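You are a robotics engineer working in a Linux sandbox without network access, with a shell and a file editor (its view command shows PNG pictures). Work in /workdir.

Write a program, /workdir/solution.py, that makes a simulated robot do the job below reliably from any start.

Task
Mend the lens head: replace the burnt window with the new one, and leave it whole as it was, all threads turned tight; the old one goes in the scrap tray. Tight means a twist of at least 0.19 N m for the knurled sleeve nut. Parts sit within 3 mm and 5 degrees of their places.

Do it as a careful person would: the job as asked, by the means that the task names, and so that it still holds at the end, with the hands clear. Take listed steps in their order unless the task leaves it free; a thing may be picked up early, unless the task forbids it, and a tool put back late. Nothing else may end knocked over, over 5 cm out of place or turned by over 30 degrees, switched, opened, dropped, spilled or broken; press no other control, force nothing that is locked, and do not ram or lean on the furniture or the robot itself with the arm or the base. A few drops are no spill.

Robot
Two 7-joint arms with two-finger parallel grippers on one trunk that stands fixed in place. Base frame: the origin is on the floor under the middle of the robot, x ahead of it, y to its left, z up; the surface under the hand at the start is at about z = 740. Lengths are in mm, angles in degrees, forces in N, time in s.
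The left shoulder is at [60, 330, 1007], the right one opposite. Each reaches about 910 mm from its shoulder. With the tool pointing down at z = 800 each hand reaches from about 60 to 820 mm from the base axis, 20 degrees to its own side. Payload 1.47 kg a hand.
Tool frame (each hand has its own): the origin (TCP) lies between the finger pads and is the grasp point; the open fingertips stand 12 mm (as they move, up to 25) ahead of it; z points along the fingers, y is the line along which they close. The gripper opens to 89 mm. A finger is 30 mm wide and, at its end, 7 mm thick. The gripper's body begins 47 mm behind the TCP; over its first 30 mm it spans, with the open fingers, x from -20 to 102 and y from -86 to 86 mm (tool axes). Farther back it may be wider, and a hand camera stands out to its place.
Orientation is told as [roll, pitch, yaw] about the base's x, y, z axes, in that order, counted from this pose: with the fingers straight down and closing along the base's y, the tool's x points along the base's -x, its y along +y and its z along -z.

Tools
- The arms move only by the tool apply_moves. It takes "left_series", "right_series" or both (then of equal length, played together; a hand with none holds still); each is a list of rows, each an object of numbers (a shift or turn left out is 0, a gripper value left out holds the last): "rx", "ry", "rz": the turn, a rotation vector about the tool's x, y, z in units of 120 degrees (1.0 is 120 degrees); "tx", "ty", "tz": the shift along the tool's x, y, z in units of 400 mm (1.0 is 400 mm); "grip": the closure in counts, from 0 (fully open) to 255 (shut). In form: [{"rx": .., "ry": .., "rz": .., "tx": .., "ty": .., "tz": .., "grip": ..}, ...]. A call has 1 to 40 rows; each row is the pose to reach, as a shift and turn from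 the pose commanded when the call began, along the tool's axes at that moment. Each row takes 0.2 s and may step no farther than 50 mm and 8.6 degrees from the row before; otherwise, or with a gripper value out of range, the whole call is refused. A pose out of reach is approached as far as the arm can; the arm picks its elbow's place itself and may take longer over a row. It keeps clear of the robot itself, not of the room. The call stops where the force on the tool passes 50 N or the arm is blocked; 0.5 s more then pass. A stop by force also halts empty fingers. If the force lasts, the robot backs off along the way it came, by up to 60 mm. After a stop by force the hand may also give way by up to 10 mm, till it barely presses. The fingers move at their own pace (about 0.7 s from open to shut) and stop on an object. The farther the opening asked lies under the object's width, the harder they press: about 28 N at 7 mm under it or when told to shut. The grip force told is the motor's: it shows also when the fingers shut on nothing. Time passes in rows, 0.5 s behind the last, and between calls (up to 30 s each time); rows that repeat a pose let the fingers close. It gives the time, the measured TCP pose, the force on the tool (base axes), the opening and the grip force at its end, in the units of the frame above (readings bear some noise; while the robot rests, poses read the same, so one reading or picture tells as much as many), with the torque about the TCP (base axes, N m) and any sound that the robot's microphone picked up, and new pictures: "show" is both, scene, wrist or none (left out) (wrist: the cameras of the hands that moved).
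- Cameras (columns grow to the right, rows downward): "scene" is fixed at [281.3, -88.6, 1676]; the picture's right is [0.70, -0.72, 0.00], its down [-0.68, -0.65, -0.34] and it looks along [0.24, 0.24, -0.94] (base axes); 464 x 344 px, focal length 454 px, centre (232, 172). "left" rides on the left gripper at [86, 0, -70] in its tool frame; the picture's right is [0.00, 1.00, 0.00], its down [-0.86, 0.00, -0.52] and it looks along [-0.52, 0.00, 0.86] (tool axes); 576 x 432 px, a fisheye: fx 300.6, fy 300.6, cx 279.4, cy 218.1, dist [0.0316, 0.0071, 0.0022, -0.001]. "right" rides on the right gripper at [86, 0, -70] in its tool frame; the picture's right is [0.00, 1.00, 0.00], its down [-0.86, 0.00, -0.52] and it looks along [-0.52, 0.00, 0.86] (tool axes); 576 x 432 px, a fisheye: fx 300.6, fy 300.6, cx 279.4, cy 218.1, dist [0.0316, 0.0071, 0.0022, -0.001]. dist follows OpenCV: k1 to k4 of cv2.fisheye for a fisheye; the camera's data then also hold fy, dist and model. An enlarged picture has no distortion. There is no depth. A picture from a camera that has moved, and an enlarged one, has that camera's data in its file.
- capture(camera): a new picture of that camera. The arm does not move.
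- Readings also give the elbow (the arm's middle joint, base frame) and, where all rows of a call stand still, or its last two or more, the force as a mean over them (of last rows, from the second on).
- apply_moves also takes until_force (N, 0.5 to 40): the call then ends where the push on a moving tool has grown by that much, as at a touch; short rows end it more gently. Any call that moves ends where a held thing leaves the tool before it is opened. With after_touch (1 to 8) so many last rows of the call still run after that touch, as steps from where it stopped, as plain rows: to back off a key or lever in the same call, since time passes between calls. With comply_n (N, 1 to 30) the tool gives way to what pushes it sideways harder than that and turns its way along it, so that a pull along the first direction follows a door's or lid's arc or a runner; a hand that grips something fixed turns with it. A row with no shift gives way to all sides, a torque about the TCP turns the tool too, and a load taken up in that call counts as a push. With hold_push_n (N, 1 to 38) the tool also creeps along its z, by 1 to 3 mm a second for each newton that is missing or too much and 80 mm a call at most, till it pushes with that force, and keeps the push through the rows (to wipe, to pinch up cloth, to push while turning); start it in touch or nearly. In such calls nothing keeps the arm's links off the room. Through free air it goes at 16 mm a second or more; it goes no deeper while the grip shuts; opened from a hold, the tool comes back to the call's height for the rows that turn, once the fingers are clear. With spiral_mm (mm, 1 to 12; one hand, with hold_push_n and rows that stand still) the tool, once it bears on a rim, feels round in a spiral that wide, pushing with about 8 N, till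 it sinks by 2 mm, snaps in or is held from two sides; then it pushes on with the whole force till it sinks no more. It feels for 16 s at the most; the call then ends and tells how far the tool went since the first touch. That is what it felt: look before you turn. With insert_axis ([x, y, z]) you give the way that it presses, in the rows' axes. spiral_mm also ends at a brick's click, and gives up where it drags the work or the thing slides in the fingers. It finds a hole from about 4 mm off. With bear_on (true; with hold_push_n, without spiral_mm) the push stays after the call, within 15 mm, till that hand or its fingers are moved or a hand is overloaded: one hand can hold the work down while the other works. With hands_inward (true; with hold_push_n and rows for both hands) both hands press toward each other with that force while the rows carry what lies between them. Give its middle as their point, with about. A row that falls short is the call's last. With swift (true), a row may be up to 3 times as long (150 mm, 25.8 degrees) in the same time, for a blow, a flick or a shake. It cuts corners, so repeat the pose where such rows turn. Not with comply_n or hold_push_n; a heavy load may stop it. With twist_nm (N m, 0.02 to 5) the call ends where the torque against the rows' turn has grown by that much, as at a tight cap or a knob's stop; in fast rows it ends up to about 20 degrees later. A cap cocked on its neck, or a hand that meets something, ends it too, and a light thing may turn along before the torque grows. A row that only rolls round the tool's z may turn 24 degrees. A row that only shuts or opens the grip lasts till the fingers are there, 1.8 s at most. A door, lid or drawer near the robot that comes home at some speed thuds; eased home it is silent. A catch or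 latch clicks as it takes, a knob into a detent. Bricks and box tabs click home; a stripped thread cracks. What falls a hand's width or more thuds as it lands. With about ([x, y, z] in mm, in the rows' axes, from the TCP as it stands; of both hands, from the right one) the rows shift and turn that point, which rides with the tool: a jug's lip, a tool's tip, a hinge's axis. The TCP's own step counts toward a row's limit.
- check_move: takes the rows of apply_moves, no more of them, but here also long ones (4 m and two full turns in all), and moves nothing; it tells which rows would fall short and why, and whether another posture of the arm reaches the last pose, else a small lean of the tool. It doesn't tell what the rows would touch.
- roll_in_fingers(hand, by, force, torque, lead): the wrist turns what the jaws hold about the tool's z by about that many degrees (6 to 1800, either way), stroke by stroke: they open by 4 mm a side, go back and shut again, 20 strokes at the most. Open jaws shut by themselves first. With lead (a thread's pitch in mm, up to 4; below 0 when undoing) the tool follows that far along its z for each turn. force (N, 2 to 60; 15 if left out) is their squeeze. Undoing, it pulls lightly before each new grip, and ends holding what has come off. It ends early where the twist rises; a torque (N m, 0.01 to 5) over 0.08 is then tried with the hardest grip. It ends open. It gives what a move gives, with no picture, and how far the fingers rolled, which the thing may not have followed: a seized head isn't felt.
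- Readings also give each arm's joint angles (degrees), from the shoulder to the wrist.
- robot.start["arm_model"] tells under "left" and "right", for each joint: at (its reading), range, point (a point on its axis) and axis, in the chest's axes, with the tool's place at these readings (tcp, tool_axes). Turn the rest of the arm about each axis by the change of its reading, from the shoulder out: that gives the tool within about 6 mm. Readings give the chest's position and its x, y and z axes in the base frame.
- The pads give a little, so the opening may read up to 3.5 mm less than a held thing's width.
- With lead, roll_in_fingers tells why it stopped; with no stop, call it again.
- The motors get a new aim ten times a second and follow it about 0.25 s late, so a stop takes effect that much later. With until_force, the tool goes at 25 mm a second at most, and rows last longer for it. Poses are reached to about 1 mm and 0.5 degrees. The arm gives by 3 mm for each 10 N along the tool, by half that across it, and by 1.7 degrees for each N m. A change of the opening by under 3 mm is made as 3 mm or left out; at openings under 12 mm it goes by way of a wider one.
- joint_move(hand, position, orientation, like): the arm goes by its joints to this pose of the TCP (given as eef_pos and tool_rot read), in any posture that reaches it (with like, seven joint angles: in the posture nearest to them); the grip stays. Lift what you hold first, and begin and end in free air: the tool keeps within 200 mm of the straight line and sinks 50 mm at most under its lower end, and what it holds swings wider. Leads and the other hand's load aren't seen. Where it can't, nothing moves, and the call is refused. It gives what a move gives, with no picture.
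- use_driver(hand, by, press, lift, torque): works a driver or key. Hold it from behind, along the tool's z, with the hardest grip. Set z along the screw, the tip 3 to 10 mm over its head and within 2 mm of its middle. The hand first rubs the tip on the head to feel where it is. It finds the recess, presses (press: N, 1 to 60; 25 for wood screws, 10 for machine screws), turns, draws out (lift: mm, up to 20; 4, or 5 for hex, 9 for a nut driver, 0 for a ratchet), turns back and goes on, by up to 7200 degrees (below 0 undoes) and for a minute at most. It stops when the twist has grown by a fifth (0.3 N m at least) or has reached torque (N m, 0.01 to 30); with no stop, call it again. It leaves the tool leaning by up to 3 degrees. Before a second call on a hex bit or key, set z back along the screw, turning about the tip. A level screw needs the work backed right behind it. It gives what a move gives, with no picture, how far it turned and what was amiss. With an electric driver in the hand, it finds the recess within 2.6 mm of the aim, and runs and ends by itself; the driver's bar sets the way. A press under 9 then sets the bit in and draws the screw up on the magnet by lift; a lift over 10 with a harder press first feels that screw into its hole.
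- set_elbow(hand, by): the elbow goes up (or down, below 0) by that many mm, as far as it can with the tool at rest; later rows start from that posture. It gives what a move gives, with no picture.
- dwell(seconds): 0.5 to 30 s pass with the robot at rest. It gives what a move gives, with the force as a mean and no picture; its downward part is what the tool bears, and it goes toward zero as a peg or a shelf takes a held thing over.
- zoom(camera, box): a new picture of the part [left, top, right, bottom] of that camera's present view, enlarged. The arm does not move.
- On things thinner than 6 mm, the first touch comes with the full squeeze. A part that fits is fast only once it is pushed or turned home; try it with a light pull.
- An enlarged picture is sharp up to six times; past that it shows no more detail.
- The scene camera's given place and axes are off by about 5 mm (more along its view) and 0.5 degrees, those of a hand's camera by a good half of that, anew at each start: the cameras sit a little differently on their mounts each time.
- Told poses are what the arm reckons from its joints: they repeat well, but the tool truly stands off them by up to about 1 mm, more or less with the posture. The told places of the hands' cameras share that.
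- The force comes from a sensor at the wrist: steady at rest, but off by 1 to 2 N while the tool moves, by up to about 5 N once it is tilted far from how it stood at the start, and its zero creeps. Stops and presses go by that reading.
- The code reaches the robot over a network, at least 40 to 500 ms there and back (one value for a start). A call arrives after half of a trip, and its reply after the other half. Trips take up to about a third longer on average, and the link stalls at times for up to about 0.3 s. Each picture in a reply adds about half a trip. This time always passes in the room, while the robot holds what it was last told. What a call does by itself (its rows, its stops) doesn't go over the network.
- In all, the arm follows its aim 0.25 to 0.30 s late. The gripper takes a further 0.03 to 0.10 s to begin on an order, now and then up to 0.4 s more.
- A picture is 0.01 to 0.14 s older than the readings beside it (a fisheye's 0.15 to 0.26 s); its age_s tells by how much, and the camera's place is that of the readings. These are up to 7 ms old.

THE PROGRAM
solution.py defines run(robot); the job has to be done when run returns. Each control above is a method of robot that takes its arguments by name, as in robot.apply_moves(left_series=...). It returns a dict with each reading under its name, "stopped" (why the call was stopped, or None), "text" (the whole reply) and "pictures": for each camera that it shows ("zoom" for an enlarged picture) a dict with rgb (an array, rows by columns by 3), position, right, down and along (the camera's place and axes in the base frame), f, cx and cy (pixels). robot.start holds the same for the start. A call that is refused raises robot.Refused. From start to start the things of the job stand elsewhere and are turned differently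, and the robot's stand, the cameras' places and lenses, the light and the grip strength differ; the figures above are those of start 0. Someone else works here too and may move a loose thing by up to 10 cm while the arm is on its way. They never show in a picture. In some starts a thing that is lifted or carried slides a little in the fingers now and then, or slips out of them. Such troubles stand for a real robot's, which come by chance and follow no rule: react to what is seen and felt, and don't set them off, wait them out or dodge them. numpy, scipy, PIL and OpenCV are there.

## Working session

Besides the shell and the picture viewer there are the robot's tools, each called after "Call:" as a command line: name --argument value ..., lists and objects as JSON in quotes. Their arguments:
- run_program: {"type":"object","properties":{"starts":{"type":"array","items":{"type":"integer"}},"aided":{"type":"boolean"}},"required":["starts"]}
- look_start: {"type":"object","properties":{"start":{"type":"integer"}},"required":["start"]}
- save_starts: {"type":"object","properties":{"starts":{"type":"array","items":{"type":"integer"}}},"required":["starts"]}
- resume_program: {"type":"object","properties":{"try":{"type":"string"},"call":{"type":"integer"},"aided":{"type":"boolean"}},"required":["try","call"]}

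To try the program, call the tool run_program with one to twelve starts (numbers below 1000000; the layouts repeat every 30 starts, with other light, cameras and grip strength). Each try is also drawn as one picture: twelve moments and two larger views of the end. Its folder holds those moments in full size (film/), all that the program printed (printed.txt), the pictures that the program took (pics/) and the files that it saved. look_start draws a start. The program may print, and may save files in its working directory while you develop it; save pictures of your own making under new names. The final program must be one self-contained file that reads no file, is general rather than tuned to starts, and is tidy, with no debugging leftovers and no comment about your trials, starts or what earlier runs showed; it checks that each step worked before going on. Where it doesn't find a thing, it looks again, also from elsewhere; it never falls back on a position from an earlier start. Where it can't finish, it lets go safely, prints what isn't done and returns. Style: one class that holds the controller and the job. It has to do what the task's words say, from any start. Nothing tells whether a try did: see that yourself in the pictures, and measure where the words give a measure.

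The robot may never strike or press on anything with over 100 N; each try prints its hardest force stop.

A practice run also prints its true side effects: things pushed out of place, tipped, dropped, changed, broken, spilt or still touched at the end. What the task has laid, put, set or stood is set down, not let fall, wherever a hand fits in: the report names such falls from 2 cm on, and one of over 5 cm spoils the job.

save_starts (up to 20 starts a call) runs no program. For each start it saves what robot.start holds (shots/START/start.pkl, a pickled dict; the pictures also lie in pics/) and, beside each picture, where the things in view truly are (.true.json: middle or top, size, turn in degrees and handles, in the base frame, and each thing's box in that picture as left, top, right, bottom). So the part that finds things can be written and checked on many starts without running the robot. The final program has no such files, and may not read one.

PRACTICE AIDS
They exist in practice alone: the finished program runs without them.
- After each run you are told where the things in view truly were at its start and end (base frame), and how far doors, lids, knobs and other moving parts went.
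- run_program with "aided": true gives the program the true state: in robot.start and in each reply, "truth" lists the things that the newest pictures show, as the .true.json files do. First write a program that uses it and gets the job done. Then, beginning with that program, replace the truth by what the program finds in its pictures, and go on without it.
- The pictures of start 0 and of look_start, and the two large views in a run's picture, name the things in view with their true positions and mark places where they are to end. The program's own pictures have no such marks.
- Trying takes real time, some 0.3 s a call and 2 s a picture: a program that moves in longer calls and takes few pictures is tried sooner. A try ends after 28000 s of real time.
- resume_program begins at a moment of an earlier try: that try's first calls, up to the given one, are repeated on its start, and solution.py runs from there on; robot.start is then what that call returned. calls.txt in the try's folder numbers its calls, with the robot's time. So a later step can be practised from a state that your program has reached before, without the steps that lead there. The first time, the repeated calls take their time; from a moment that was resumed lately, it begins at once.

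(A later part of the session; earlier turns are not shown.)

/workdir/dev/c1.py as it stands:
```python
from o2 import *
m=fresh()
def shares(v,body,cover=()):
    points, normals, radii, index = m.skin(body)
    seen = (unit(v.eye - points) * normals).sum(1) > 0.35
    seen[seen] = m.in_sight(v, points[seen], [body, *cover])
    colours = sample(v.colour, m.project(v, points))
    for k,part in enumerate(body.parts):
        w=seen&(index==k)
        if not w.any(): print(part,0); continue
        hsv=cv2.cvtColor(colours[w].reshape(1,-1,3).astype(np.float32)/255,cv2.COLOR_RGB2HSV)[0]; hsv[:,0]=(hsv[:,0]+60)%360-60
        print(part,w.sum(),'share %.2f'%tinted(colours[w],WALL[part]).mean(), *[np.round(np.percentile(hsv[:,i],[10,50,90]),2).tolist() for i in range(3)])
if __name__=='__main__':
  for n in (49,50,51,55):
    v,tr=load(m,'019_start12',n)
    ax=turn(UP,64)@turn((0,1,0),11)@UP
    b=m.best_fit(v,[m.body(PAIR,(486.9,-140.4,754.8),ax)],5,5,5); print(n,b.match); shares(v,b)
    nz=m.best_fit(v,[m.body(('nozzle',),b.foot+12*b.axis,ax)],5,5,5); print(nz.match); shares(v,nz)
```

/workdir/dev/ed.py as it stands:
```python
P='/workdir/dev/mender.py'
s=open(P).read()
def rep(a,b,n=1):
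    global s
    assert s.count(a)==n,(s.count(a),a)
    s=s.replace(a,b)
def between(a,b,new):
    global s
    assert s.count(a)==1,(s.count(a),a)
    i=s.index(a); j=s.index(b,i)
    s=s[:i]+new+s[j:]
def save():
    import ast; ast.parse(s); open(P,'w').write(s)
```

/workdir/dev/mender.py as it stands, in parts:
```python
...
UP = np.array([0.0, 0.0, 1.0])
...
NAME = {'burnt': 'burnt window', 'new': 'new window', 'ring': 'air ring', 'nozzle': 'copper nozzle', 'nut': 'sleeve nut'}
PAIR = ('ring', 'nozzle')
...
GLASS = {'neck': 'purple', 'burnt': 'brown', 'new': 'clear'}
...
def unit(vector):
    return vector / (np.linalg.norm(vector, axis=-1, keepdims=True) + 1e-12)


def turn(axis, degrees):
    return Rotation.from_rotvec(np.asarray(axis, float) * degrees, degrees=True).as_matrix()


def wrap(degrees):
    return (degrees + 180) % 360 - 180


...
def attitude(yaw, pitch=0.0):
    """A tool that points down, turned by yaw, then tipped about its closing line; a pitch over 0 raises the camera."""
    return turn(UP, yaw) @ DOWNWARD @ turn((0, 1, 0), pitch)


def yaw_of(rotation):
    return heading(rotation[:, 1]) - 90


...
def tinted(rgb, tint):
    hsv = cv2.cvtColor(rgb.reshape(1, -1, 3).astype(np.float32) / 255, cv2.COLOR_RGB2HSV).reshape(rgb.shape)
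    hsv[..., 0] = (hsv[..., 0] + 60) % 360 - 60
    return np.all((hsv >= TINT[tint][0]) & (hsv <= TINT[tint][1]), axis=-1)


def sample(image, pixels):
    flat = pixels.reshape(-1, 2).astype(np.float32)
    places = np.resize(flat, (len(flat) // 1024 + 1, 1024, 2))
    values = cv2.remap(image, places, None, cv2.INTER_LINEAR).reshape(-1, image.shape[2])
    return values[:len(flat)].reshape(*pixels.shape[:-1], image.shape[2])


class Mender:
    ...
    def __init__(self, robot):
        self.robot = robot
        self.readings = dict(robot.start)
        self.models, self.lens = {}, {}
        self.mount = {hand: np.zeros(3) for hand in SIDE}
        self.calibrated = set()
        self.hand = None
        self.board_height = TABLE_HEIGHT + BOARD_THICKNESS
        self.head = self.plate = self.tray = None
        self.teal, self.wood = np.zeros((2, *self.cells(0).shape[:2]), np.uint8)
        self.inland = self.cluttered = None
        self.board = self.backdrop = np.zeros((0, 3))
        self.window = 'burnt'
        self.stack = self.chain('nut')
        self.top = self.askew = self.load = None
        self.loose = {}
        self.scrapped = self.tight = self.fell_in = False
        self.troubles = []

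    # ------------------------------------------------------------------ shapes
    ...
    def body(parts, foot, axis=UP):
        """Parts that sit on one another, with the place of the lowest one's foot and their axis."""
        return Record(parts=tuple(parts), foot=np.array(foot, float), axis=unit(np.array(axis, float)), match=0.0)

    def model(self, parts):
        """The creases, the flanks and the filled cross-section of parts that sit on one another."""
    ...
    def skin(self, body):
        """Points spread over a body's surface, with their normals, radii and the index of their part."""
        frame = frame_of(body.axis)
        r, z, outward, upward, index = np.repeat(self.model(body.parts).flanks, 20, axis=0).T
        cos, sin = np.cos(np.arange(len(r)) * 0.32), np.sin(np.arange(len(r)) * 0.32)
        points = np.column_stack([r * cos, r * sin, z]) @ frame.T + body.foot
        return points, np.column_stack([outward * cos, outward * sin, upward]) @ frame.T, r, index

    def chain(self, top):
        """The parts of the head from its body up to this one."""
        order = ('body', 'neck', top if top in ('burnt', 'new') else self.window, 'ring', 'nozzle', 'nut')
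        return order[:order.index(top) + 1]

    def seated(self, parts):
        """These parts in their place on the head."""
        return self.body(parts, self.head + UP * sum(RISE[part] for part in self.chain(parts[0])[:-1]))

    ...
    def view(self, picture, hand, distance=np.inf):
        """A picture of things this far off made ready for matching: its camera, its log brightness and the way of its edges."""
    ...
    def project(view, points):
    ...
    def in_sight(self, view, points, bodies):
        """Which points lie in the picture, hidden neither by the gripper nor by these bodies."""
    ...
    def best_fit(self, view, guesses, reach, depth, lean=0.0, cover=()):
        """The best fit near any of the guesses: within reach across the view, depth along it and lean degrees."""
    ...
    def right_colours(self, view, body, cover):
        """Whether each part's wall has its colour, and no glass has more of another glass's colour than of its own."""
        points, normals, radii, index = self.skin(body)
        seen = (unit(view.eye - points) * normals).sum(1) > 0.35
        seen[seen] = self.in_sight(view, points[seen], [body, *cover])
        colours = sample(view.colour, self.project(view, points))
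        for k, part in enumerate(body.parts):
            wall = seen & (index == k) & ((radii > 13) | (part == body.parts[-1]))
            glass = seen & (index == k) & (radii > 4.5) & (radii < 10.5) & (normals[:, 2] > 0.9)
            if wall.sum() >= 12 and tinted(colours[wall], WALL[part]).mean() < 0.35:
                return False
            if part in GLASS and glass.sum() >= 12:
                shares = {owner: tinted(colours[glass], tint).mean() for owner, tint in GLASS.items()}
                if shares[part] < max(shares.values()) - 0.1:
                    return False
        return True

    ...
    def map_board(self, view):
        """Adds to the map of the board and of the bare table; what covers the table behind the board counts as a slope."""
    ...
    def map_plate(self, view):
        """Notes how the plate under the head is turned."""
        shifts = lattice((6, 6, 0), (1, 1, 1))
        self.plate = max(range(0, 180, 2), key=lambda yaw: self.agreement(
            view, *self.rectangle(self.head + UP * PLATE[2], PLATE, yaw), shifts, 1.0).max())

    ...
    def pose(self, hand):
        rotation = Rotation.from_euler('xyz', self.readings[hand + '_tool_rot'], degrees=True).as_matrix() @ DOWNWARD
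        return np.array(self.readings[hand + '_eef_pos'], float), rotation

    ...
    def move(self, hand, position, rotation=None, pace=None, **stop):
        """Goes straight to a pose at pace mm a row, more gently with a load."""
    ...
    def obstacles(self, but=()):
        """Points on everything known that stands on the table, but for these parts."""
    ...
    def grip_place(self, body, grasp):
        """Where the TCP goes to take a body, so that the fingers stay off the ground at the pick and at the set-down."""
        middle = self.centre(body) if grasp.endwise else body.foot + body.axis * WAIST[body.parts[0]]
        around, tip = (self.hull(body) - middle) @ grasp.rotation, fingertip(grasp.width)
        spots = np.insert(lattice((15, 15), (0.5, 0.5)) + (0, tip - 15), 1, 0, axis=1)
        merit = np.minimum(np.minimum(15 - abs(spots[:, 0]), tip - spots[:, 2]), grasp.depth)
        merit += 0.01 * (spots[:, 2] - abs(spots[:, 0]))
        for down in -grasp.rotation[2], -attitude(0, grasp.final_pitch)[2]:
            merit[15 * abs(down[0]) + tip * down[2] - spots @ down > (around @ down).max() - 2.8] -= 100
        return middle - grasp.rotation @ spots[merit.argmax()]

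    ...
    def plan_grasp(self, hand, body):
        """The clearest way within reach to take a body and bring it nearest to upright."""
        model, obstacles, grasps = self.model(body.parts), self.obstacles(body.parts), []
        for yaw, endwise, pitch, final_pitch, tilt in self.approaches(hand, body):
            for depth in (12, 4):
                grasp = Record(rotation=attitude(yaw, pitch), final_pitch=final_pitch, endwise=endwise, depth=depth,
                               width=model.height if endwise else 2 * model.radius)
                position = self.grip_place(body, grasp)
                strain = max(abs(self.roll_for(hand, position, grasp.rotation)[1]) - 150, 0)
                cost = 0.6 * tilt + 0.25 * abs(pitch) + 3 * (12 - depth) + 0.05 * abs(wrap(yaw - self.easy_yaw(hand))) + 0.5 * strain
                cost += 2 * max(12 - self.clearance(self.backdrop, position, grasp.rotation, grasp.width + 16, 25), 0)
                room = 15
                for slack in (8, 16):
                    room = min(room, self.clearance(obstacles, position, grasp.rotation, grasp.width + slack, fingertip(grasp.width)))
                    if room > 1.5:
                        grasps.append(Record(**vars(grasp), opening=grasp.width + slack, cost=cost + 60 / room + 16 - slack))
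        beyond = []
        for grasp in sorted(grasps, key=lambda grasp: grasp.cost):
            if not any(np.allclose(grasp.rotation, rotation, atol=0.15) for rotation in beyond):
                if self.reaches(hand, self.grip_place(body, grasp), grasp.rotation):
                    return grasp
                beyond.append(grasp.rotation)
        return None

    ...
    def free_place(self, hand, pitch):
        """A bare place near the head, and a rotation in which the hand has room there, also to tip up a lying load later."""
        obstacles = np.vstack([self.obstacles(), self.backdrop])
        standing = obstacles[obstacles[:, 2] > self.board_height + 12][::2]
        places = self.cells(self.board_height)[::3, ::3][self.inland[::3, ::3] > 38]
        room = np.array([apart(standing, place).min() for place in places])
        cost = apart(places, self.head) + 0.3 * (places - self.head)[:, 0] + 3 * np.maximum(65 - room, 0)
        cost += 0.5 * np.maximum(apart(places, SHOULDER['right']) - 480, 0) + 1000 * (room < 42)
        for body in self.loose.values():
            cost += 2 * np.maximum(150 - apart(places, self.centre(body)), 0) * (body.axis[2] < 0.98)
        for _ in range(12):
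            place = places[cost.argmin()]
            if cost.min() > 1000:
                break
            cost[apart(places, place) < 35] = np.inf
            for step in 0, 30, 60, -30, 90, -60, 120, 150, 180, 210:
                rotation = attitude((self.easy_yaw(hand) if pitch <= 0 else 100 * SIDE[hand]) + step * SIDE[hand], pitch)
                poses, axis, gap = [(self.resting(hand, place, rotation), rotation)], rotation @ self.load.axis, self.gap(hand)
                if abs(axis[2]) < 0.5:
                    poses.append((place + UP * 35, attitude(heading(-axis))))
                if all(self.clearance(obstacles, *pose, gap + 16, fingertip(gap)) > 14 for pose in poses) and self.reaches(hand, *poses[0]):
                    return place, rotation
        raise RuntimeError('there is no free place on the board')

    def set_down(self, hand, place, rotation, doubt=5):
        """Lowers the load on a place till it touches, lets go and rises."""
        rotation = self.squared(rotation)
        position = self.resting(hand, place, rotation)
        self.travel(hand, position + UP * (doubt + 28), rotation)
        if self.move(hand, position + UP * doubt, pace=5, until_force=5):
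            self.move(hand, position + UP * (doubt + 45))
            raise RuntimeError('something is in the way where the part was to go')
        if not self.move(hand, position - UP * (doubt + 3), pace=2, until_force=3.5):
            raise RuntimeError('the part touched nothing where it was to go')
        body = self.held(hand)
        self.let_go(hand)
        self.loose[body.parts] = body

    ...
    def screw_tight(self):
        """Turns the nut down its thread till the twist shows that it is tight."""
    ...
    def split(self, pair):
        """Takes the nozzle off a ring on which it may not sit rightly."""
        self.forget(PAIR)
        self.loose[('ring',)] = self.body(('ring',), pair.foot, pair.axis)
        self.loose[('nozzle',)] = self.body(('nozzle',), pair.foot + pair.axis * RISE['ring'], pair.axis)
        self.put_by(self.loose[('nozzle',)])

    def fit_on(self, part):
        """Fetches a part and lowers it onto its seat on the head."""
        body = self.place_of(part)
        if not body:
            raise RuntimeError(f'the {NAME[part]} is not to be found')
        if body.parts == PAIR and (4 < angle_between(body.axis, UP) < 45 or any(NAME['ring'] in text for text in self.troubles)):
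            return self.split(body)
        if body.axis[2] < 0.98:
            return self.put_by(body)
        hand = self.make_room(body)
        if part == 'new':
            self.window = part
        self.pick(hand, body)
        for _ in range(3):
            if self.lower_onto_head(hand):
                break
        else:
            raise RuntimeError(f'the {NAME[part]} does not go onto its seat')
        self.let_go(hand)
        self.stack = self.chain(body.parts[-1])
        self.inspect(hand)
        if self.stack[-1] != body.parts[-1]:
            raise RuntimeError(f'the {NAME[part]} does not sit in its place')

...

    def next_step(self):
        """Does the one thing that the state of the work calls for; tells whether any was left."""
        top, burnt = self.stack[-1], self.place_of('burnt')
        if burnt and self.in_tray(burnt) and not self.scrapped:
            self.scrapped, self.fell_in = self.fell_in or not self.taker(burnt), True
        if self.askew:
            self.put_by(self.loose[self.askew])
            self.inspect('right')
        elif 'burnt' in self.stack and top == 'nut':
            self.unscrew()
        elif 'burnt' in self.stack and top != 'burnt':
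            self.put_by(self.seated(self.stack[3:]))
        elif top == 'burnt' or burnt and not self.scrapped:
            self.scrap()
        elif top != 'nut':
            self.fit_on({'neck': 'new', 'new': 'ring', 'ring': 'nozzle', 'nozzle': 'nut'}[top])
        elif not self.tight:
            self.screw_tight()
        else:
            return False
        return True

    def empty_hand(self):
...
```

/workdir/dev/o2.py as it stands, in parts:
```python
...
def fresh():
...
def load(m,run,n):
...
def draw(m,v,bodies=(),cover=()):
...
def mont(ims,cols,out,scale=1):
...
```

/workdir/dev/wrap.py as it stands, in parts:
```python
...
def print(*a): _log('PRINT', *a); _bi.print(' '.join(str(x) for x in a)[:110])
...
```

```bash
cd /workdir; cat dev/lg.sh; grep -n "PRINT\|DROP" runs/021_start77/log.txt; sh dev/lg.sh 021_start77 1 2000 'recognise view(3[0-9]|59|60) |plan_grasp' 230 | head -80
```

```text
#!/bin/bash
# lg.sh run from to [grep-pattern] [width]
sed -n "$2,$3p" /workdir/runs/$1/log.txt | grep -E "${4:-.}" | sed -E "s/\['stopped in (row [0-9]+).*: the (force|torque).*'\]/STOP \1/; s/ truetilt / tt/g; s/ colour / /; s/ least.*//; s/ cpu [0-9.]+//; s/ +/ /g" | cut -c1-${5:-200}
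137:    DROP <ring+nozzle [381.5 -42.3 863.1] tilt 0.0 hd 6 m 0.00> 4 5
139:PRINT Taking stock again: dropped on purpose 1
220:  DROP <burnt [466.8  78.7 851.3] tilt 0.2 hd -72 m 0.00> 1 4
222:PRINT Taking stock again: dropped on purpose 2
295:PRINT Taking stock again: the burnt window is not where it was
342:PRINT Taking stock again: no hand finds a way to take the burnt window
385:PRINT Taking stock again: no hand finds a way to take the burnt window
431:PRINT Taking stock again: no hand finds a way to take the burnt window
495:PRINT Taking stock again: the burnt window is not where it was
542:PRINT Taking stock again: no hand finds a way to take the burnt window
606:PRINT Taking stock again: the burnt window is not where it was
672:PRINT Taking stock again: the burnt window is not where it was
737:PRINT Taking stock again: the burnt window is not where it was
804:PRINT Taking stock again: the burnt window is not where it was
811:  PRINT Not done: the burnt window is not in the scrap tray; the new window is not in the head; the head is not whole; the sleeve nut is not tightened on the new window
 < plan_grasp (right, <nut [465.1 79.3 814.4] tilt 0.1 hd 101 m 0.88 err [-1.9 -0.7 -0.6] tt0>) = grasp(yaw -30 pitch 0->0 end False depth 12 open 70 cost 6)
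 < plan_grasp (right, <ring+nozzle [465.2 79.3 837.3] tilt 0.0 hd 0 m 0.00>) = grasp(yaw -30 pitch 0->0 end False depth 12 open 57 cost 6)
 < plan_grasp (right, <ring+nozzle [465.2 79.3 837.3] tilt 0.0 hd 0 m 0.00>) = grasp(yaw -30 pitch 0->0 end False depth 12 open 57 cost 6)
 < plan_grasp (right, <ring+nozzle [465.2 79.3 837.3] tilt 0.0 hd 0 m 0.00>) = grasp(yaw -30 pitch 0->0 end False depth 12 open 57 cost 6)
 < plan_grasp (left, <burnt [466. 78.9 824.3] tilt 0.0 hd 0 m 0.00>) = grasp(yaw 85 pitch 0->0 end False depth 12 open 57 cost 7)
 recognise view30 <new [ 447.4 -156.1 751.2] tilt 0.1 hd 39 m 0.90 err [-1.6 -1.1 -0.8] tt0> True
 recognise view31 <burnt [460.5 159.8 777.4] tilt 179.9 hd 2 m 0.36 err [-4.4 -0.2 -0.1] tt139> True
 recognise view31 <burnt [464.1 144.4 758.6] tilt 81.5 hd 89 m 0.56 err [-0.7 -6.2 -8. ] tt139> True
 recognise view31 <burnt [462.2 165.2 773.7] tilt 138.6 hd -87 m 0.84 err [-2.4 -1.1 -1.4] tt139> True
 < plan_grasp (right, <burnt [462.2 165.2 773.7] tilt 138.6 hd -87 m 0.84 err [-2.4 -1.1 -1.4] tt139>) = grasp(yaw -91 pitch 0->0 end False depth 12 open 57 cost 119)
 < plan_grasp (right, <burnt [462.2 165.2 773.7] tilt 138.6 hd -87 m 0.84 err [-2.4 -1.1 -1.4] tt139>) = grasp(yaw -91 pitch 0->0 end False depth 12 open 57 cost 119)
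 < plan_grasp (right, <burnt [462.2 165.2 773.7] tilt 138.6 hd -87 m 0.84 err [-2.4 -1.1 -1.4] tt139>) = grasp(yaw -91 pitch 0->0 end False depth 12 open 57 cost 119)
 recognise view32 <burnt [462.5 165.9 774.2] tilt 138.7 hd -87 m 0.79 err [-2.1 -0.4 -0.9] tt139> False
 recognise view33 <burnt [462.5 165.8 774.2] tilt 138.8 hd -87 m 0.76 err [-2.1 -0.4 -1. ] tt139> False
 recognise view34 <burnt [462.7 161. 773.9] tilt 179.7 hd -87 m 0.50 err [-2.3 1. -3.6] tt139> False
 recognise view34 <burnt [463.5 167. 770.1] tilt 103.0 hd -99 m 0.44 err [-3. -2.2 -0. ] tt139> False
 recognise view34 <burnt [462.5 165.8 774.2] tilt 138.8 hd -87 m 0.78 err [-2.2 -0.5 -1. ] tt139> False
 recognise view35 <body [465. 79.1 750.6] tilt 0.0 hd 63 m 0.92 err [-2. -0.9 -1.4] tt0> True
 recognise view35 <neck [465.1 78.8 806.8] tilt 0.2 hd 73 m 0.94> True
 recognise view35 <neck [465.1 78.7 806.9] tilt 0.9 hd 95 m 0.94> True
 recognise view37 <nut [353.8 48.1 752.1] tilt 0.1 hd 71 m 0.77 err [-2.2 -0.8 0.1] tt0> True
 recognise view37 <nut [346.5 74.8 783.9] tilt 92.0 hd -90 m 0.36 err [-9.7 0.3 31.9] tt0> True
 recognise view37 <nut [349. 34.5 754.3] tilt 17.3 hd 71 m 0.86 err [-4.5 -7.4 2.3] tt0> True
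 recognise view38 <nozzle [380.5 -42.5 763. ] tilt 0.1 hd 72 m 0.92 err [-1.5 -1.5 -1. ] tt0> True
 recognise view38 <ring+nozzle [380.4 -42.5 751.1] tilt 0.1 hd 58 m 0.92 err [-1.6 -1.5 -0.9] tt0> True
 recognise view39 <new [ 447.2 -156. 751.5] tilt 0.1 hd 104 m 0.88 err [-1.8 -1. -0.5] tt0> True
 < plan_grasp (right, <burnt [462.2 165.3 774. ] tilt 138.6 hd -87 m 0.83 err [-2.4 -1. -1.1] tt139>) = None
 < plan_grasp (left, <burnt [462.2 165.3 774. ] tilt 138.6 hd -87 m 0.83 err [-2.4 -1. -1.1] tt139>) = None
 < plan_grasp (right, <burnt [462. 165.1 774.3] tilt 138.6 hd -87 m 0.83 err [-2.6 -1.1 -0.8] tt139>) = None
 < plan_grasp (left, <burnt [462. 165.1 774.3] tilt 138.6 hd -87 m 0.83 err [-2.6 -1.1 -0.8] tt139>) = None
 < plan_grasp (right, <burnt [462.1 165.2 774.4] tilt 138.6 hd -87 m 0.83 err [-2.5 -1.1 -0.7] tt139>) = None
 < plan_grasp (left, <burnt [462.1 165.2 774.4] tilt 138.6 hd -87 m 0.83 err [-2.5 -1.1 -0.7] tt139>) = None
 < plan_grasp (right, <burnt [462. 165.5 774.2] tilt 138.6 hd -86 m 0.85 err [-2.6 -0.8 -1. ] tt139>) = grasp(yaw -90 pitch 0->0 end False depth 12 open 57 cost 117)
 < plan_grasp (right, <burnt [462. 165.5 774.2] tilt 138.6 hd -86 m 0.85 err [-2.6 -0.8 -1. ] tt139>) = grasp(yaw -90 pitch 0->0 end False depth 12 open 57 cost 117)
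 < plan_grasp (right, <burnt [462. 165.5 774.2] tilt 138.6 hd -86 m 0.85 err [-2.6 -0.8 -1. ] tt139>) = grasp(yaw -90 pitch 0->0 end False depth 12 open 57 cost 117)
 recognise view59 <burnt [462.6 165.7 774.2] tilt 138.7 hd -87 m 0.78 err [-2.1 -0.6 -1. ] tt139> False
 recognise view60 <burnt [462.5 165.7 774.1] tilt 138.8 hd -87 m 0.77 err [-2.1 -0.6 -1.1] tt139> False
 < plan_grasp (right, <burnt [462.1 165.2 774.1] tilt 138.6 hd -87 m 0.83 err [-2.6 -1.1 -1. ] tt139>) = None
 < plan_grasp (left, <burnt [462.1 165.2 774.1] tilt 138.6 hd -87 m 0.83 err [-2.6 -1.1 -1. ] tt139>) = None
 < plan_grasp (right, <burnt [462.1 165.2 774.3] tilt 138.6 hd -87 m 0.84 err [-2.5 -1. -0.9] tt139>) = grasp(yaw -91 pitch 0->0 end False depth 12 open 57 cost 125)
 < plan_grasp (right, <burnt [462.1 165.2 774.3] tilt 138.6 hd -87 m 0.84 err [-2.5 -1. -0.9] tt139>) = grasp(yaw -91 pitch 0->0 end False depth 12 open 57 cost 125)
 < plan_grasp (right, <burnt [462.1 165.2 774.3] tilt 138.6 hd -87 m 0.84 err [-2.5 -1. -0.9] tt139>) = grasp(yaw -91 pitch 0->0 end False depth 12 open 57 cost 125)
 < plan_grasp (right, <burnt [462. 165.4 774. ] tilt 138.6 hd -87 m 0.83 err [-2.6 -0.8 -1.2] tt139>) = grasp(yaw -91 pitch 0->0 end False depth 12 open 57 cost 124)
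 < plan_grasp (right, <burnt [462. 165.4 774. ] tilt 138.6 hd -87 m 0.83 err [-2.6 -0.8 -1.2] tt139>) = grasp(yaw -91 pitch 0->0 end False depth 12 open 57 cost 124)
 < plan_grasp (right, <burnt [462. 165.4 774. ] tilt 138.6 hd -87 m 0.83 err [-2.6 -0.8 -1.2] tt139>) = grasp(yaw -91 pitch 0->0 end False depth 12 open 57 cost 124)
 < plan_grasp (right, <burnt [462.1 165.4 773.8] tilt 138.6 hd -87 m 0.84 err [-2.5 -0.9 -1.4] tt139>) = grasp(yaw -91 pitch 0->0 end False depth 12 open 57 cost 125)
 < plan_grasp (right, <burnt [462.1 165.4 773.8] tilt 138.6 hd -87 m 0.84 err [-2.5 -0.9 -1.4] tt139>) = grasp(yaw -91 pitch 0->0 end False depth 12 open 57 cost 125)
 < plan_grasp (right, <burnt [462.1 165.4 773.8] tilt 138.6 hd -87 m 0.84 err [-2.5 -0.9 -1.4] tt139>) = grasp(yaw -91 pitch 0->0 end False depth 12 open 57 cost 125)
 < plan_grasp (right, <burnt [462.1 165. 774.3] tilt 138.6 hd -87 m 0.83 err [-2.5 -1.3 -0.8] tt139>) = grasp(yaw -91 pitch 0->0 end False depth 12 open 57 cost 123)
 < plan_grasp (right, <burnt [462.1 165. 774.3] tilt 138.6 hd -87 m 0.83 err [-2.5 -1.3 -0.8] tt139>) = grasp(yaw -91 pitch 0->0 end False depth 12 open 57 cost 123)
 < plan_grasp (right, <burnt [462.1 165. 774.3] tilt 138.6 hd -87 m 0.83 err [-2.5 -1.3 -0.8] tt139>) = grasp(yaw -91 pitch 0->0 end False depth 12 open 57 cost 123)
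```

```bash
cd /workdir/dev; cat > c2.py <<'EOF'
from c1 import *
ims=[]
for n in (31,32,33,34,59):
    v,tr=load(m,'021_start77',n)
    ax=turn(UP,-87)@turn((0,1,0),138.7)@UP
    b=m.best_fit(v,[m.body(('burnt',),(462.5,165.8,774.2),ax)],3,3,3); print(n,b.match,m.right_colours(v,b,[])); shares(v,b)
    points, normals, radii, index = m.skin(b)
    seen = (unit(v.eye - points) * normals).sum(1) > 0.35
    seen[seen] = m.in_sight(v, points[seen], [b])
    colours = sample(v.colour, m.project(v, points))
    glass = seen & (radii > 4.5) & (radii < 10.5) & (normals[:, 2] > 0.9)
    print('glass',glass.sum(), {o: round(float(tinted(colours[glass], t).mean()),2) for o,t in GLASS.items()} if glass.sum() else '')
    ims.append(draw(m,v,[]))
mont(ims,3,'../pics/show.png',0.7)
EOF
python c2.py
```

```text
31 0.8419999553645587 True
burnt 199 share 0.75 [35.0, 41.54, 50.0] [0.21, 0.24, 0.6] [0.11, 0.18, 0.25]
glass 0 
32 0.7904244326836541 False
burnt 220 share 0.29 [32.73, 36.67, 53.33] [0.19, 0.51, 0.58] [0.08, 0.14, 0.21]
glass 0 
33 0.764056071658806 False
burnt 220 share 0.25 [32.73, 36.67, 52.5] [0.19, 0.54, 0.62] [0.07, 0.12, 0.18]
glass 0 
34 0.779776532329853 False
burnt 220 share 0.26 [32.69, 36.67, 50.14] [0.19, 0.54, 0.61] [0.07, 0.12, 0.19]
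glass 0 
59 0.7761727857130865 False
burnt 220 share 0.25 [33.0, 36.67, 54.0] [0.19, 0.54, 0.62] [0.07, 0.12, 0.18]
glass 0 
```

View /workdir/pics/show.png

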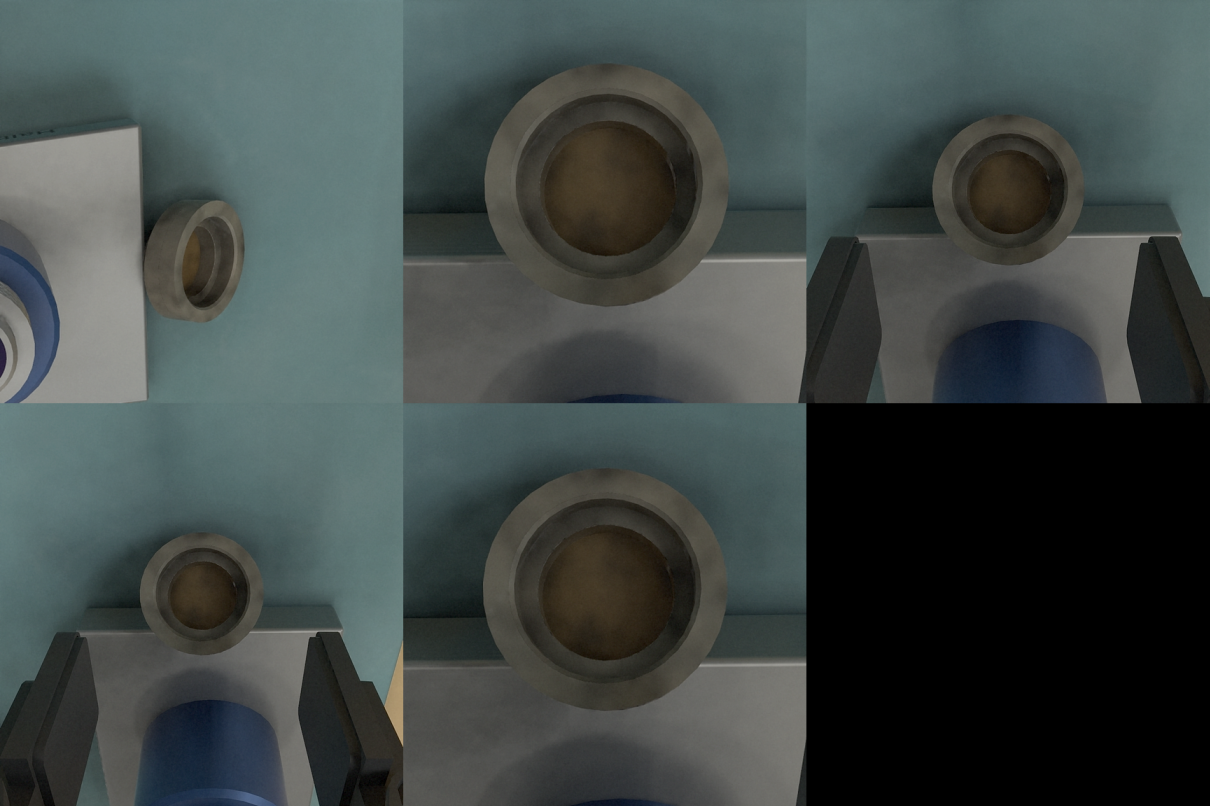

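```bash
cd /workdir/dev; cat > c3.py <<'EOF'
from o2 import *
import re,os
m=fresh()
rows=[]
for f in sorted(glob.glob('/workdir/runs/0[12]*_start*/log.txt')):
    run=f.split('/')[-2]; seenv=set(); k=0
    for l in open(f):
        g=re.search(r'recognise view(\d+) <(new|burnt) \[([^\]]*)\] tilt ([\d.]+) hd (-?\d+) m ([\d.]+) err \[([^\]]*)\] truetilt (\S+)> colour (\w+)',l)
        if not g: continue
        n=int(g[1]); tilt=float(g[4]); mt=float(g[6]); err=np.array(g[7].split(),float)
        if mt<0.6 or tilt<20 or (n,g[2]) in seenv or not os.path.exists('/workdir/runs/%s/v%03d.pkl'%(run,n)): continue
        seenv.add((n,g[2])); k+=1
        if k>6: continue
        try: v,tr=load(m,run,n)
        except Exception as e: continue
        b=m.body((g[2],),np.array(g[3].split(),float),turn(UP,float(g[5]))@turn((0,1,0),tilt)@UP)
        points, normals, radii, index = m.skin(b)
        seen = (unit(v.eye - points) * normals).sum(1) > 0.35
        seen[seen] = m.in_sight(v, points[seen], [b])
        colours = sample(v.colour, m.project(v, points))
        glass = seen & (radii > 4.5) & (radii < 10.5)
        wall = seen & (radii>13)
        print(run,n,g[2],'tilt',tilt,'m',mt,'RIGHT' if np.hypot(*err[:2])<8 else 'WRONG',g[9],'wall',wall.sum(),round(float(tinted(colours[wall],'dull').mean()),2) if wall.any() else '','glass',glass.sum(), {o: round(float(tinted(colours[glass], t).mean()),2) for o,t in GLASS.items()} if glass.sum() else '')
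EOF
python c3.py | cut -c1-170
```

```text
012_start1 63 new tilt 93.1 m 0.67 WRONG True wall 90 1.0 glass 0 
012_start1 64 new tilt 77.9 m 0.66 WRONG True wall 53 1.0 glass 0 
012_start1 65 new tilt 84.4 m 0.64 WRONG True wall 67 0.97 glass 0 
012_start1 88 new tilt 93.0 m 0.67 WRONG True wall 90 1.0 glass 0 
012_start7 39 new tilt 97.1 m 0.67 WRONG True wall 86 1.0 glass 0 
012_start7 42 new tilt 92.8 m 0.64 WRONG True wall 88 1.0 glass 0 
014_start0 13 new tilt 169.7 m 0.99 RIGHT True wall 60 1.0 glass 60 {'neck': 0.0, 'burnt': 0.0, 'new': 0.87}
014_start0 15 new tilt 179.6 m 0.86 RIGHT True wall 121 1.0 glass 23 {'neck': 0.0, 'burnt': 0.0, 'new': 1.0}
014_start0 16 new tilt 179.7 m 0.86 RIGHT True wall 125 1.0 glass 20 {'neck': 0.0, 'burnt': 0.0, 'new': 0.95}
014_start0 17 new tilt 179.8 m 0.85 RIGHT True wall 125 1.0 glass 20 {'neck': 0.0, 'burnt': 0.0, 'new': 0.95}
014_start0 18 new tilt 89.5 m 0.69 RIGHT True wall 87 0.9 glass 0 
014_start0 19 new tilt 89.9 m 0.8 RIGHT True wall 91 0.98 glass 0 
014_start4 13 new tilt 173.5 m 0.99 RIGHT True wall 60 1.0 glass 60 {'neck': 0.0, 'burnt': 0.0, 'new': 1.0}
014_start4 15 new tilt 166.5 m 0.6 WRONG True wall 81 0.99 glass 0 
014_start4 21 new tilt 164.5 m 0.99 RIGHT True wall 60 1.0 glass 60 {'neck': 0.0, 'burnt': 0.0, 'new': 0.7}
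014_start4 23 new tilt 178.5 m 0.77 RIGHT True wall 121 1.0 glass 19 {'neck': 0.0, 'burnt': 0.0, 'new': 1.0}
014_start4 24 new tilt 179.7 m 0.86 RIGHT True wall 127 1.0 glass 17 {'neck': 0.0, 'burnt': 0.0, 'new': 0.88}
014_start4 25 new tilt 179.7 m 0.86 RIGHT True wall 126 1.0 glass 17 {'neck': 0.0, 'burnt': 0.0, 'new': 1.0}
014_start7 57 burnt tilt 179.5 m 0.89 RIGHT True wall 76 1.0 glass 60 {'neck': 0.0, 'burnt': 1.0, 'new': 0.0}
014_start7 69 burnt tilt 179.4 m 0.87 RIGHT True wall 124 0.8 glass 19 {'neck': 0.0, 'burnt': 1.0, 'new': 0.0}
014_start7 70 burnt tilt 179.4 m 0.87 RIGHT True wall 125 0.9 glass 21 {'neck': 0.0, 'burnt': 1.0, 'new': 0.0}
014_start7 82 burnt tilt 179.3 m 0.86 RIGHT True wall 104 0.94 glass 55 {'neck': 0.0, 'burnt': 0.93, 'new': 0.0}
014_start9 18 new tilt 176.1 m 0.98 RIGHT True wall 58 1.0 glass 60 {'neck': 0.0, 'burnt': 0.0, 'new': 0.55}
014_start9 19 new tilt 179.6 m 0.9 RIGHT True wall 124 1.0 glass 22 {'neck': 0.0, 'burnt': 0.0, 'new': 0.95}
014_start9 20 new tilt 179.6 m 0.9 RIGHT True wall 125 1.0 glass 21 {'neck': 0.0, 'burnt': 0.0, 'new': 0.86}
014_start9 21 new tilt 179.7 m 0.9 RIGHT True wall 125 1.0 glass 21 {'neck': 0.0, 'burnt': 0.0, 'new': 0.86}
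014_start9 22 new tilt 89.4 m 0.72 RIGHT False wall 95 0.92 glass 0 
014_start9 23 new tilt 89.4 m 0.78 RIGHT False wall 96 0.9 glass 0 
015_start16 46 burnt tilt 90.2 m 0.83 RIGHT True wall 125 0.72 glass 47 {'neck': 0.0, 'burnt': 0.06, 'new': 0.0}
015_start17 33 burnt tilt 179.6 m 0.9 RIGHT True wall 66 0.92 glass 60 {'neck': 0.0, 'burnt': 1.0, 'new': 0.0}
015_start17 34 burnt tilt 179.7 m 0.84 RIGHT True wall 121 0.93 glass 21 {'neck': 0.0, 'burnt': 1.0, 'new': 0.0}
015_start17 35 burnt tilt 179.7 m 0.85 RIGHT True wall 123 0.96 glass 18 {'neck': 0.0, 'burnt': 0.94, 'new': 0.0}
015_start17 43 burnt tilt 90.2 m 0.74 RIGHT True wall 87 0.99 glass 0 
015_start17 44 burnt tilt 89.5 m 0.82 RIGHT True wall 117 0.74 glass 55 {'neck': 0.0, 'burnt': 0.13, 'new': 0.0}
015_start17 45 burnt tilt 89.5 m 0.82 RIGHT True wall 117 0.77 glass 55 {'neck': 0.0, 'burnt': 0.11, 'new': 0.0}
018_start12 33 burnt tilt 179.5 m 0.92 RIGHT True wall 112 0.57 glass 46 {'neck': 0.0, 'burnt': 1.0, 'new': 0.0}
020_start69 45 new tilt 142.8 m 0.87 RIGHT True wall 54 1.0 glass 60 {'neck': 0.0, 'burnt': 0.0, 'new': 0.98}
020_start69 50 new tilt 145.9 m 0.73 RIGHT True wall 80 0.64 glass 0 
020_start69 53 new tilt 143.4 m 0.74 RIGHT True wall 91 0.88 glass 0 
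020_start69 56 new tilt 140.6 m 0.72 RIGHT True wall 80 0.56 glass 0 
020_start69 59 new tilt 142.1 m 0.72 RIGHT True wall 81 0.58 glass 0 
020_start69 62 new tilt 139.9 m 0.71 RIGHT True wall 80 0.51 glass 0 
021_start77 31 burnt tilt 138.6 m 0.84 RIGHT True wall 126 0.94 glass 20 {'neck': 0.0, 'burnt': 0.35, 'new': 0.0}
021_start77 32 burnt tilt 138.7 m 0.79 RIGHT False wall 60 0.83 glass 60 {'neck': 0.0, 'burnt': 0.42, 'new': 0.0}
021_start77 33 burnt tilt 138.8 m 0.76 RIGHT False wall 60 0.72 glass 60 {'neck': 0.0, 'burnt': 0.25, 'new': 0.0}
021_start77 34 burnt tilt 138.8 m 0.78 RIGHT False wall 60 0.73 glass 60 {'neck': 0.0, 'burnt': 0.3, 'new': 0.0}
021_start77 40 burnt tilt 138.6 m 0.83 RIGHT True wall 122 0.93 glass 27 {'neck': 0.0, 'burnt': 0.33, 'new': 0.0}
021_start77 46 burnt tilt 138.6 m 0.83 RIGHT True wall 130 0.95 glass 19 {'neck': 0.0, 'burnt': 0.42, 'new': 0.0}
021_start91 40 new tilt 179.6 m 0.93 RIGHT True wall 120 1.0 glass 40 {'neck': 0.0, 'burnt': 0.0, 'new': 1.0}
021_start91 41 new tilt 179.8 m 0.88 RIGHT True wall 125 1.0 glass 19 {'neck': 0.0, 'burnt': 0.0, 'new': 1.0}
021_start91 42 new tilt 179.8 m 0.89 RIGHT True wall 124 1.0 glass 19 {'neck': 0.0, 'burnt': 0.0, 'new': 1.0}
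021_start91 43 new tilt 89.7 m 0.85 RIGHT True wall 100 0.78 glass 0 
021_start91 44 new tilt 90.0 m 0.86 RIGHT True wall 92 0.88 glass 0 
021_start91 45 new tilt 90.2 m 0.85 RIGHT True wall 120 1.0 glass 55 {'neck': 0.0, 'burnt': 0.0, 'new': 1.0}
```

```bash
cd /workdir/dev; cp mender.py mender_v5.py; python - <<'EOF'
from ed import *
rep("""((radii > 13) | (part == body.parts[-1]))
            glass = seen & (index == k) & (radii > 4.5) & (radii < 10.5) & (normals[:, 2] > 0.9)""",
"""((radii > 13) | (part == body.parts[-1] and part not in GLASS))
            glass = seen & (index == k) & (radii > 4.5) & (radii < 10.5)""")
rep("merit += 0.01 * (spots[:, 2] - abs(spots[:, 0]))","merit += 0.01 * (spots[:, 2] - abs(spots[:, 0] - grasp.aside))")
rep("""            for depth in (12, 4):
                grasp = Record(rotation=attitude(yaw, pitch), final_pitch=final_pitch, endwise=endwise, depth=depth,
                               width=model.height if endwise else 2 * model.radius)
""","""            for depth, aside, unease in (12, 0, 0), (4, 0, 24), (8, -7, 30), (8, 7, 30):
                grasp = Record(rotation=attitude(yaw, pitch), final_pitch=final_pitch, endwise=endwise, depth=depth,
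                               aside=aside, width=model.height if endwise else 2 * model.radius)
""")
rep("0.25 * abs(pitch) + 3 * (12 - depth) + 0.05","0.25 * abs(pitch) + unease + 0.05")
rep("""        if self.move(hand, position + UP * doubt, pace=5, until_force=5):
            self.move(hand, position + UP * (doubt + 45))
            raise RuntimeError('something is in the way where the part was to go')
        if not self.move(hand, position - UP * (doubt + 3), pace=2, until_force=3.5):
""","""        touched = self.move(hand, position + UP * doubt, pace=5, until_force=5)
        if touched and self.pose(hand)[0][2] > position[2] + doubt + 6:
            self.blocked.append(place + UP * 20)
            self.move(hand, position + UP * (doubt + 45))
            raise RuntimeError('something is in the way where the part was to go')
        if not touched and not self.move(hand, position - UP * (doubt + 3), pace=2, until_force=3.5):
""")
rep("standing = obstacles[obstacles[:, 2] > self.board_height + 12][::2]","standing = np.vstack([obstacles[obstacles[:, 2] > self.board_height + 12][::2], *self.blocked])")
rep("        self.troubles = []\n","        self.troubles, self.blocked = [], []\n")
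rep("""or any(NAME['ring'] in text for text in self.troubles)):""","""or self.troubles_with('ring')):""")
rep("""    def next_step(self):
""","""    def troubles_with(self, part):
        return sum(NAME[part] in text for text in self.troubles)

    def next_step(self):
""")
rep("""        elif top == 'burnt' or burnt and not self.scrapped:
""","""        elif top == 'burnt' or burnt and not self.scrapped and (self.tight or self.troubles_with('burnt') < 3):
""")
rep("""            self.screw_tight()
        else:
""","""            self.screw_tight()
        elif not self.scrapped:
            raise RuntimeError('the burnt window is not to be found')
        else:
""")
save()
EOF
cat > t13.py <<'EOF'
from o2 import *
m=fresh(); m.reaches=lambda *a:True
v,tr=load(m,'021_start77',36); print(m.map_board(v)); m.map_plate(v); print(m.plate,m.head); m.stack=m.chain('neck')
ax=turn(UP,-87)@turn((0,1,0),138.7)@UP
for dy in (0,-1,-2,-4):
  b=m.body(('burnt',),(462.2,165.3+dy,774),ax); m.loose={b.parts:b}
  t=time.time(); g=m.plan_grasp('right',b); print(dy,g and (yaw_of(g.rotation),g.opening,g.cost,g.depth,g.aside,g.final_pitch,m.grip_place(b,g)),time.time()-t)
m.loose={}
m.tray=Record(floor=np.array([577,225,756.]),yaw=90)
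for dx in (0,-10,-19,-24,-27):
  out=[]
  for dy in (0,10,19,25,29.5,32):
    b=m.body(('burnt',),(577+dx,225+dy,756)); m.loose={b.parts:b}
    g=m.plan_grasp('left',b); out.append(g and (round(wrap(yaw_of(g.rotation))),round(g.opening),g.depth,g.aside))
  print(dx,out)
m.loose={}
for parts in (('nut',),PAIR,('new',)):
    m.stack=m.chain(parts[-1]); t=time.time(); g=m.plan_grasp('right',m.seated(parts)); print(parts,yaw_of(g.rotation),g.opening,g.cost,g.depth,time.time()-t)
EOF
python t13.py
```

```text
True
90 [464.9  79.3 751.3]
0 (np.float64(-91.0), np.float64(57.0), np.float64(123.66092967553533), 8, -7, 0, array([462.5, 168. , 785.3])) 0.16093015670776367
-1 (np.float64(-91.0), np.float64(57.0), np.float64(124.6990843649852), 8, -7, 0, array([462.5, 167. , 785.3])) 0.1667323112487793
-2 (np.float64(-91.0), np.float64(57.0), np.float64(126.0765443695393), 8, -7, 0, array([462.5, 166. , 785.3])) 0.1735551357269287
-4 (np.float64(-91.0), np.float64(57.0), np.float64(130.837817326991), 8, -7, 0, array([462.5, 164. , 785.3])) 0.1775040626525879
0 [(25, 57, 12, 0), (-55, 57, 12, 0), (85, 57, 12, 0), (85, 57, 12, 0), (85, 57, 12, 0), (85, 57, 8, -7)]
-10 [(15, 57, 12, 0), (5, 49, 12, 0), (-85, 49, 12, 0), (85, 49, 12, 0), (85, 49, 12, 0), (-85, 49, 8, 7)]
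-19 [(5, 57, 12, 0), (5, 49, 12, 0), None, None, None, None]
-24 [(5, 57, 12, 0), (5, 57, 12, 0), None, None, None, None]
-27 [(5, 57, 8, 7), (-5, 49, 8, 7), None, None, None, None]
('nut',) -29.999999999999993 69.8 5.769264657297892 12 0.3799576759338379
('ring', 'nozzle') -29.999999999999993 57.0 6.207524636050739 12 0.25272297859191895
('new',) -29.999999999999993 57.0 6.306809137800716 12 0.274885892868042
```

```bash
cd /workdir; cp dev/mender.py solution.py; python -c "import solution"
```

```text
(no output)
```

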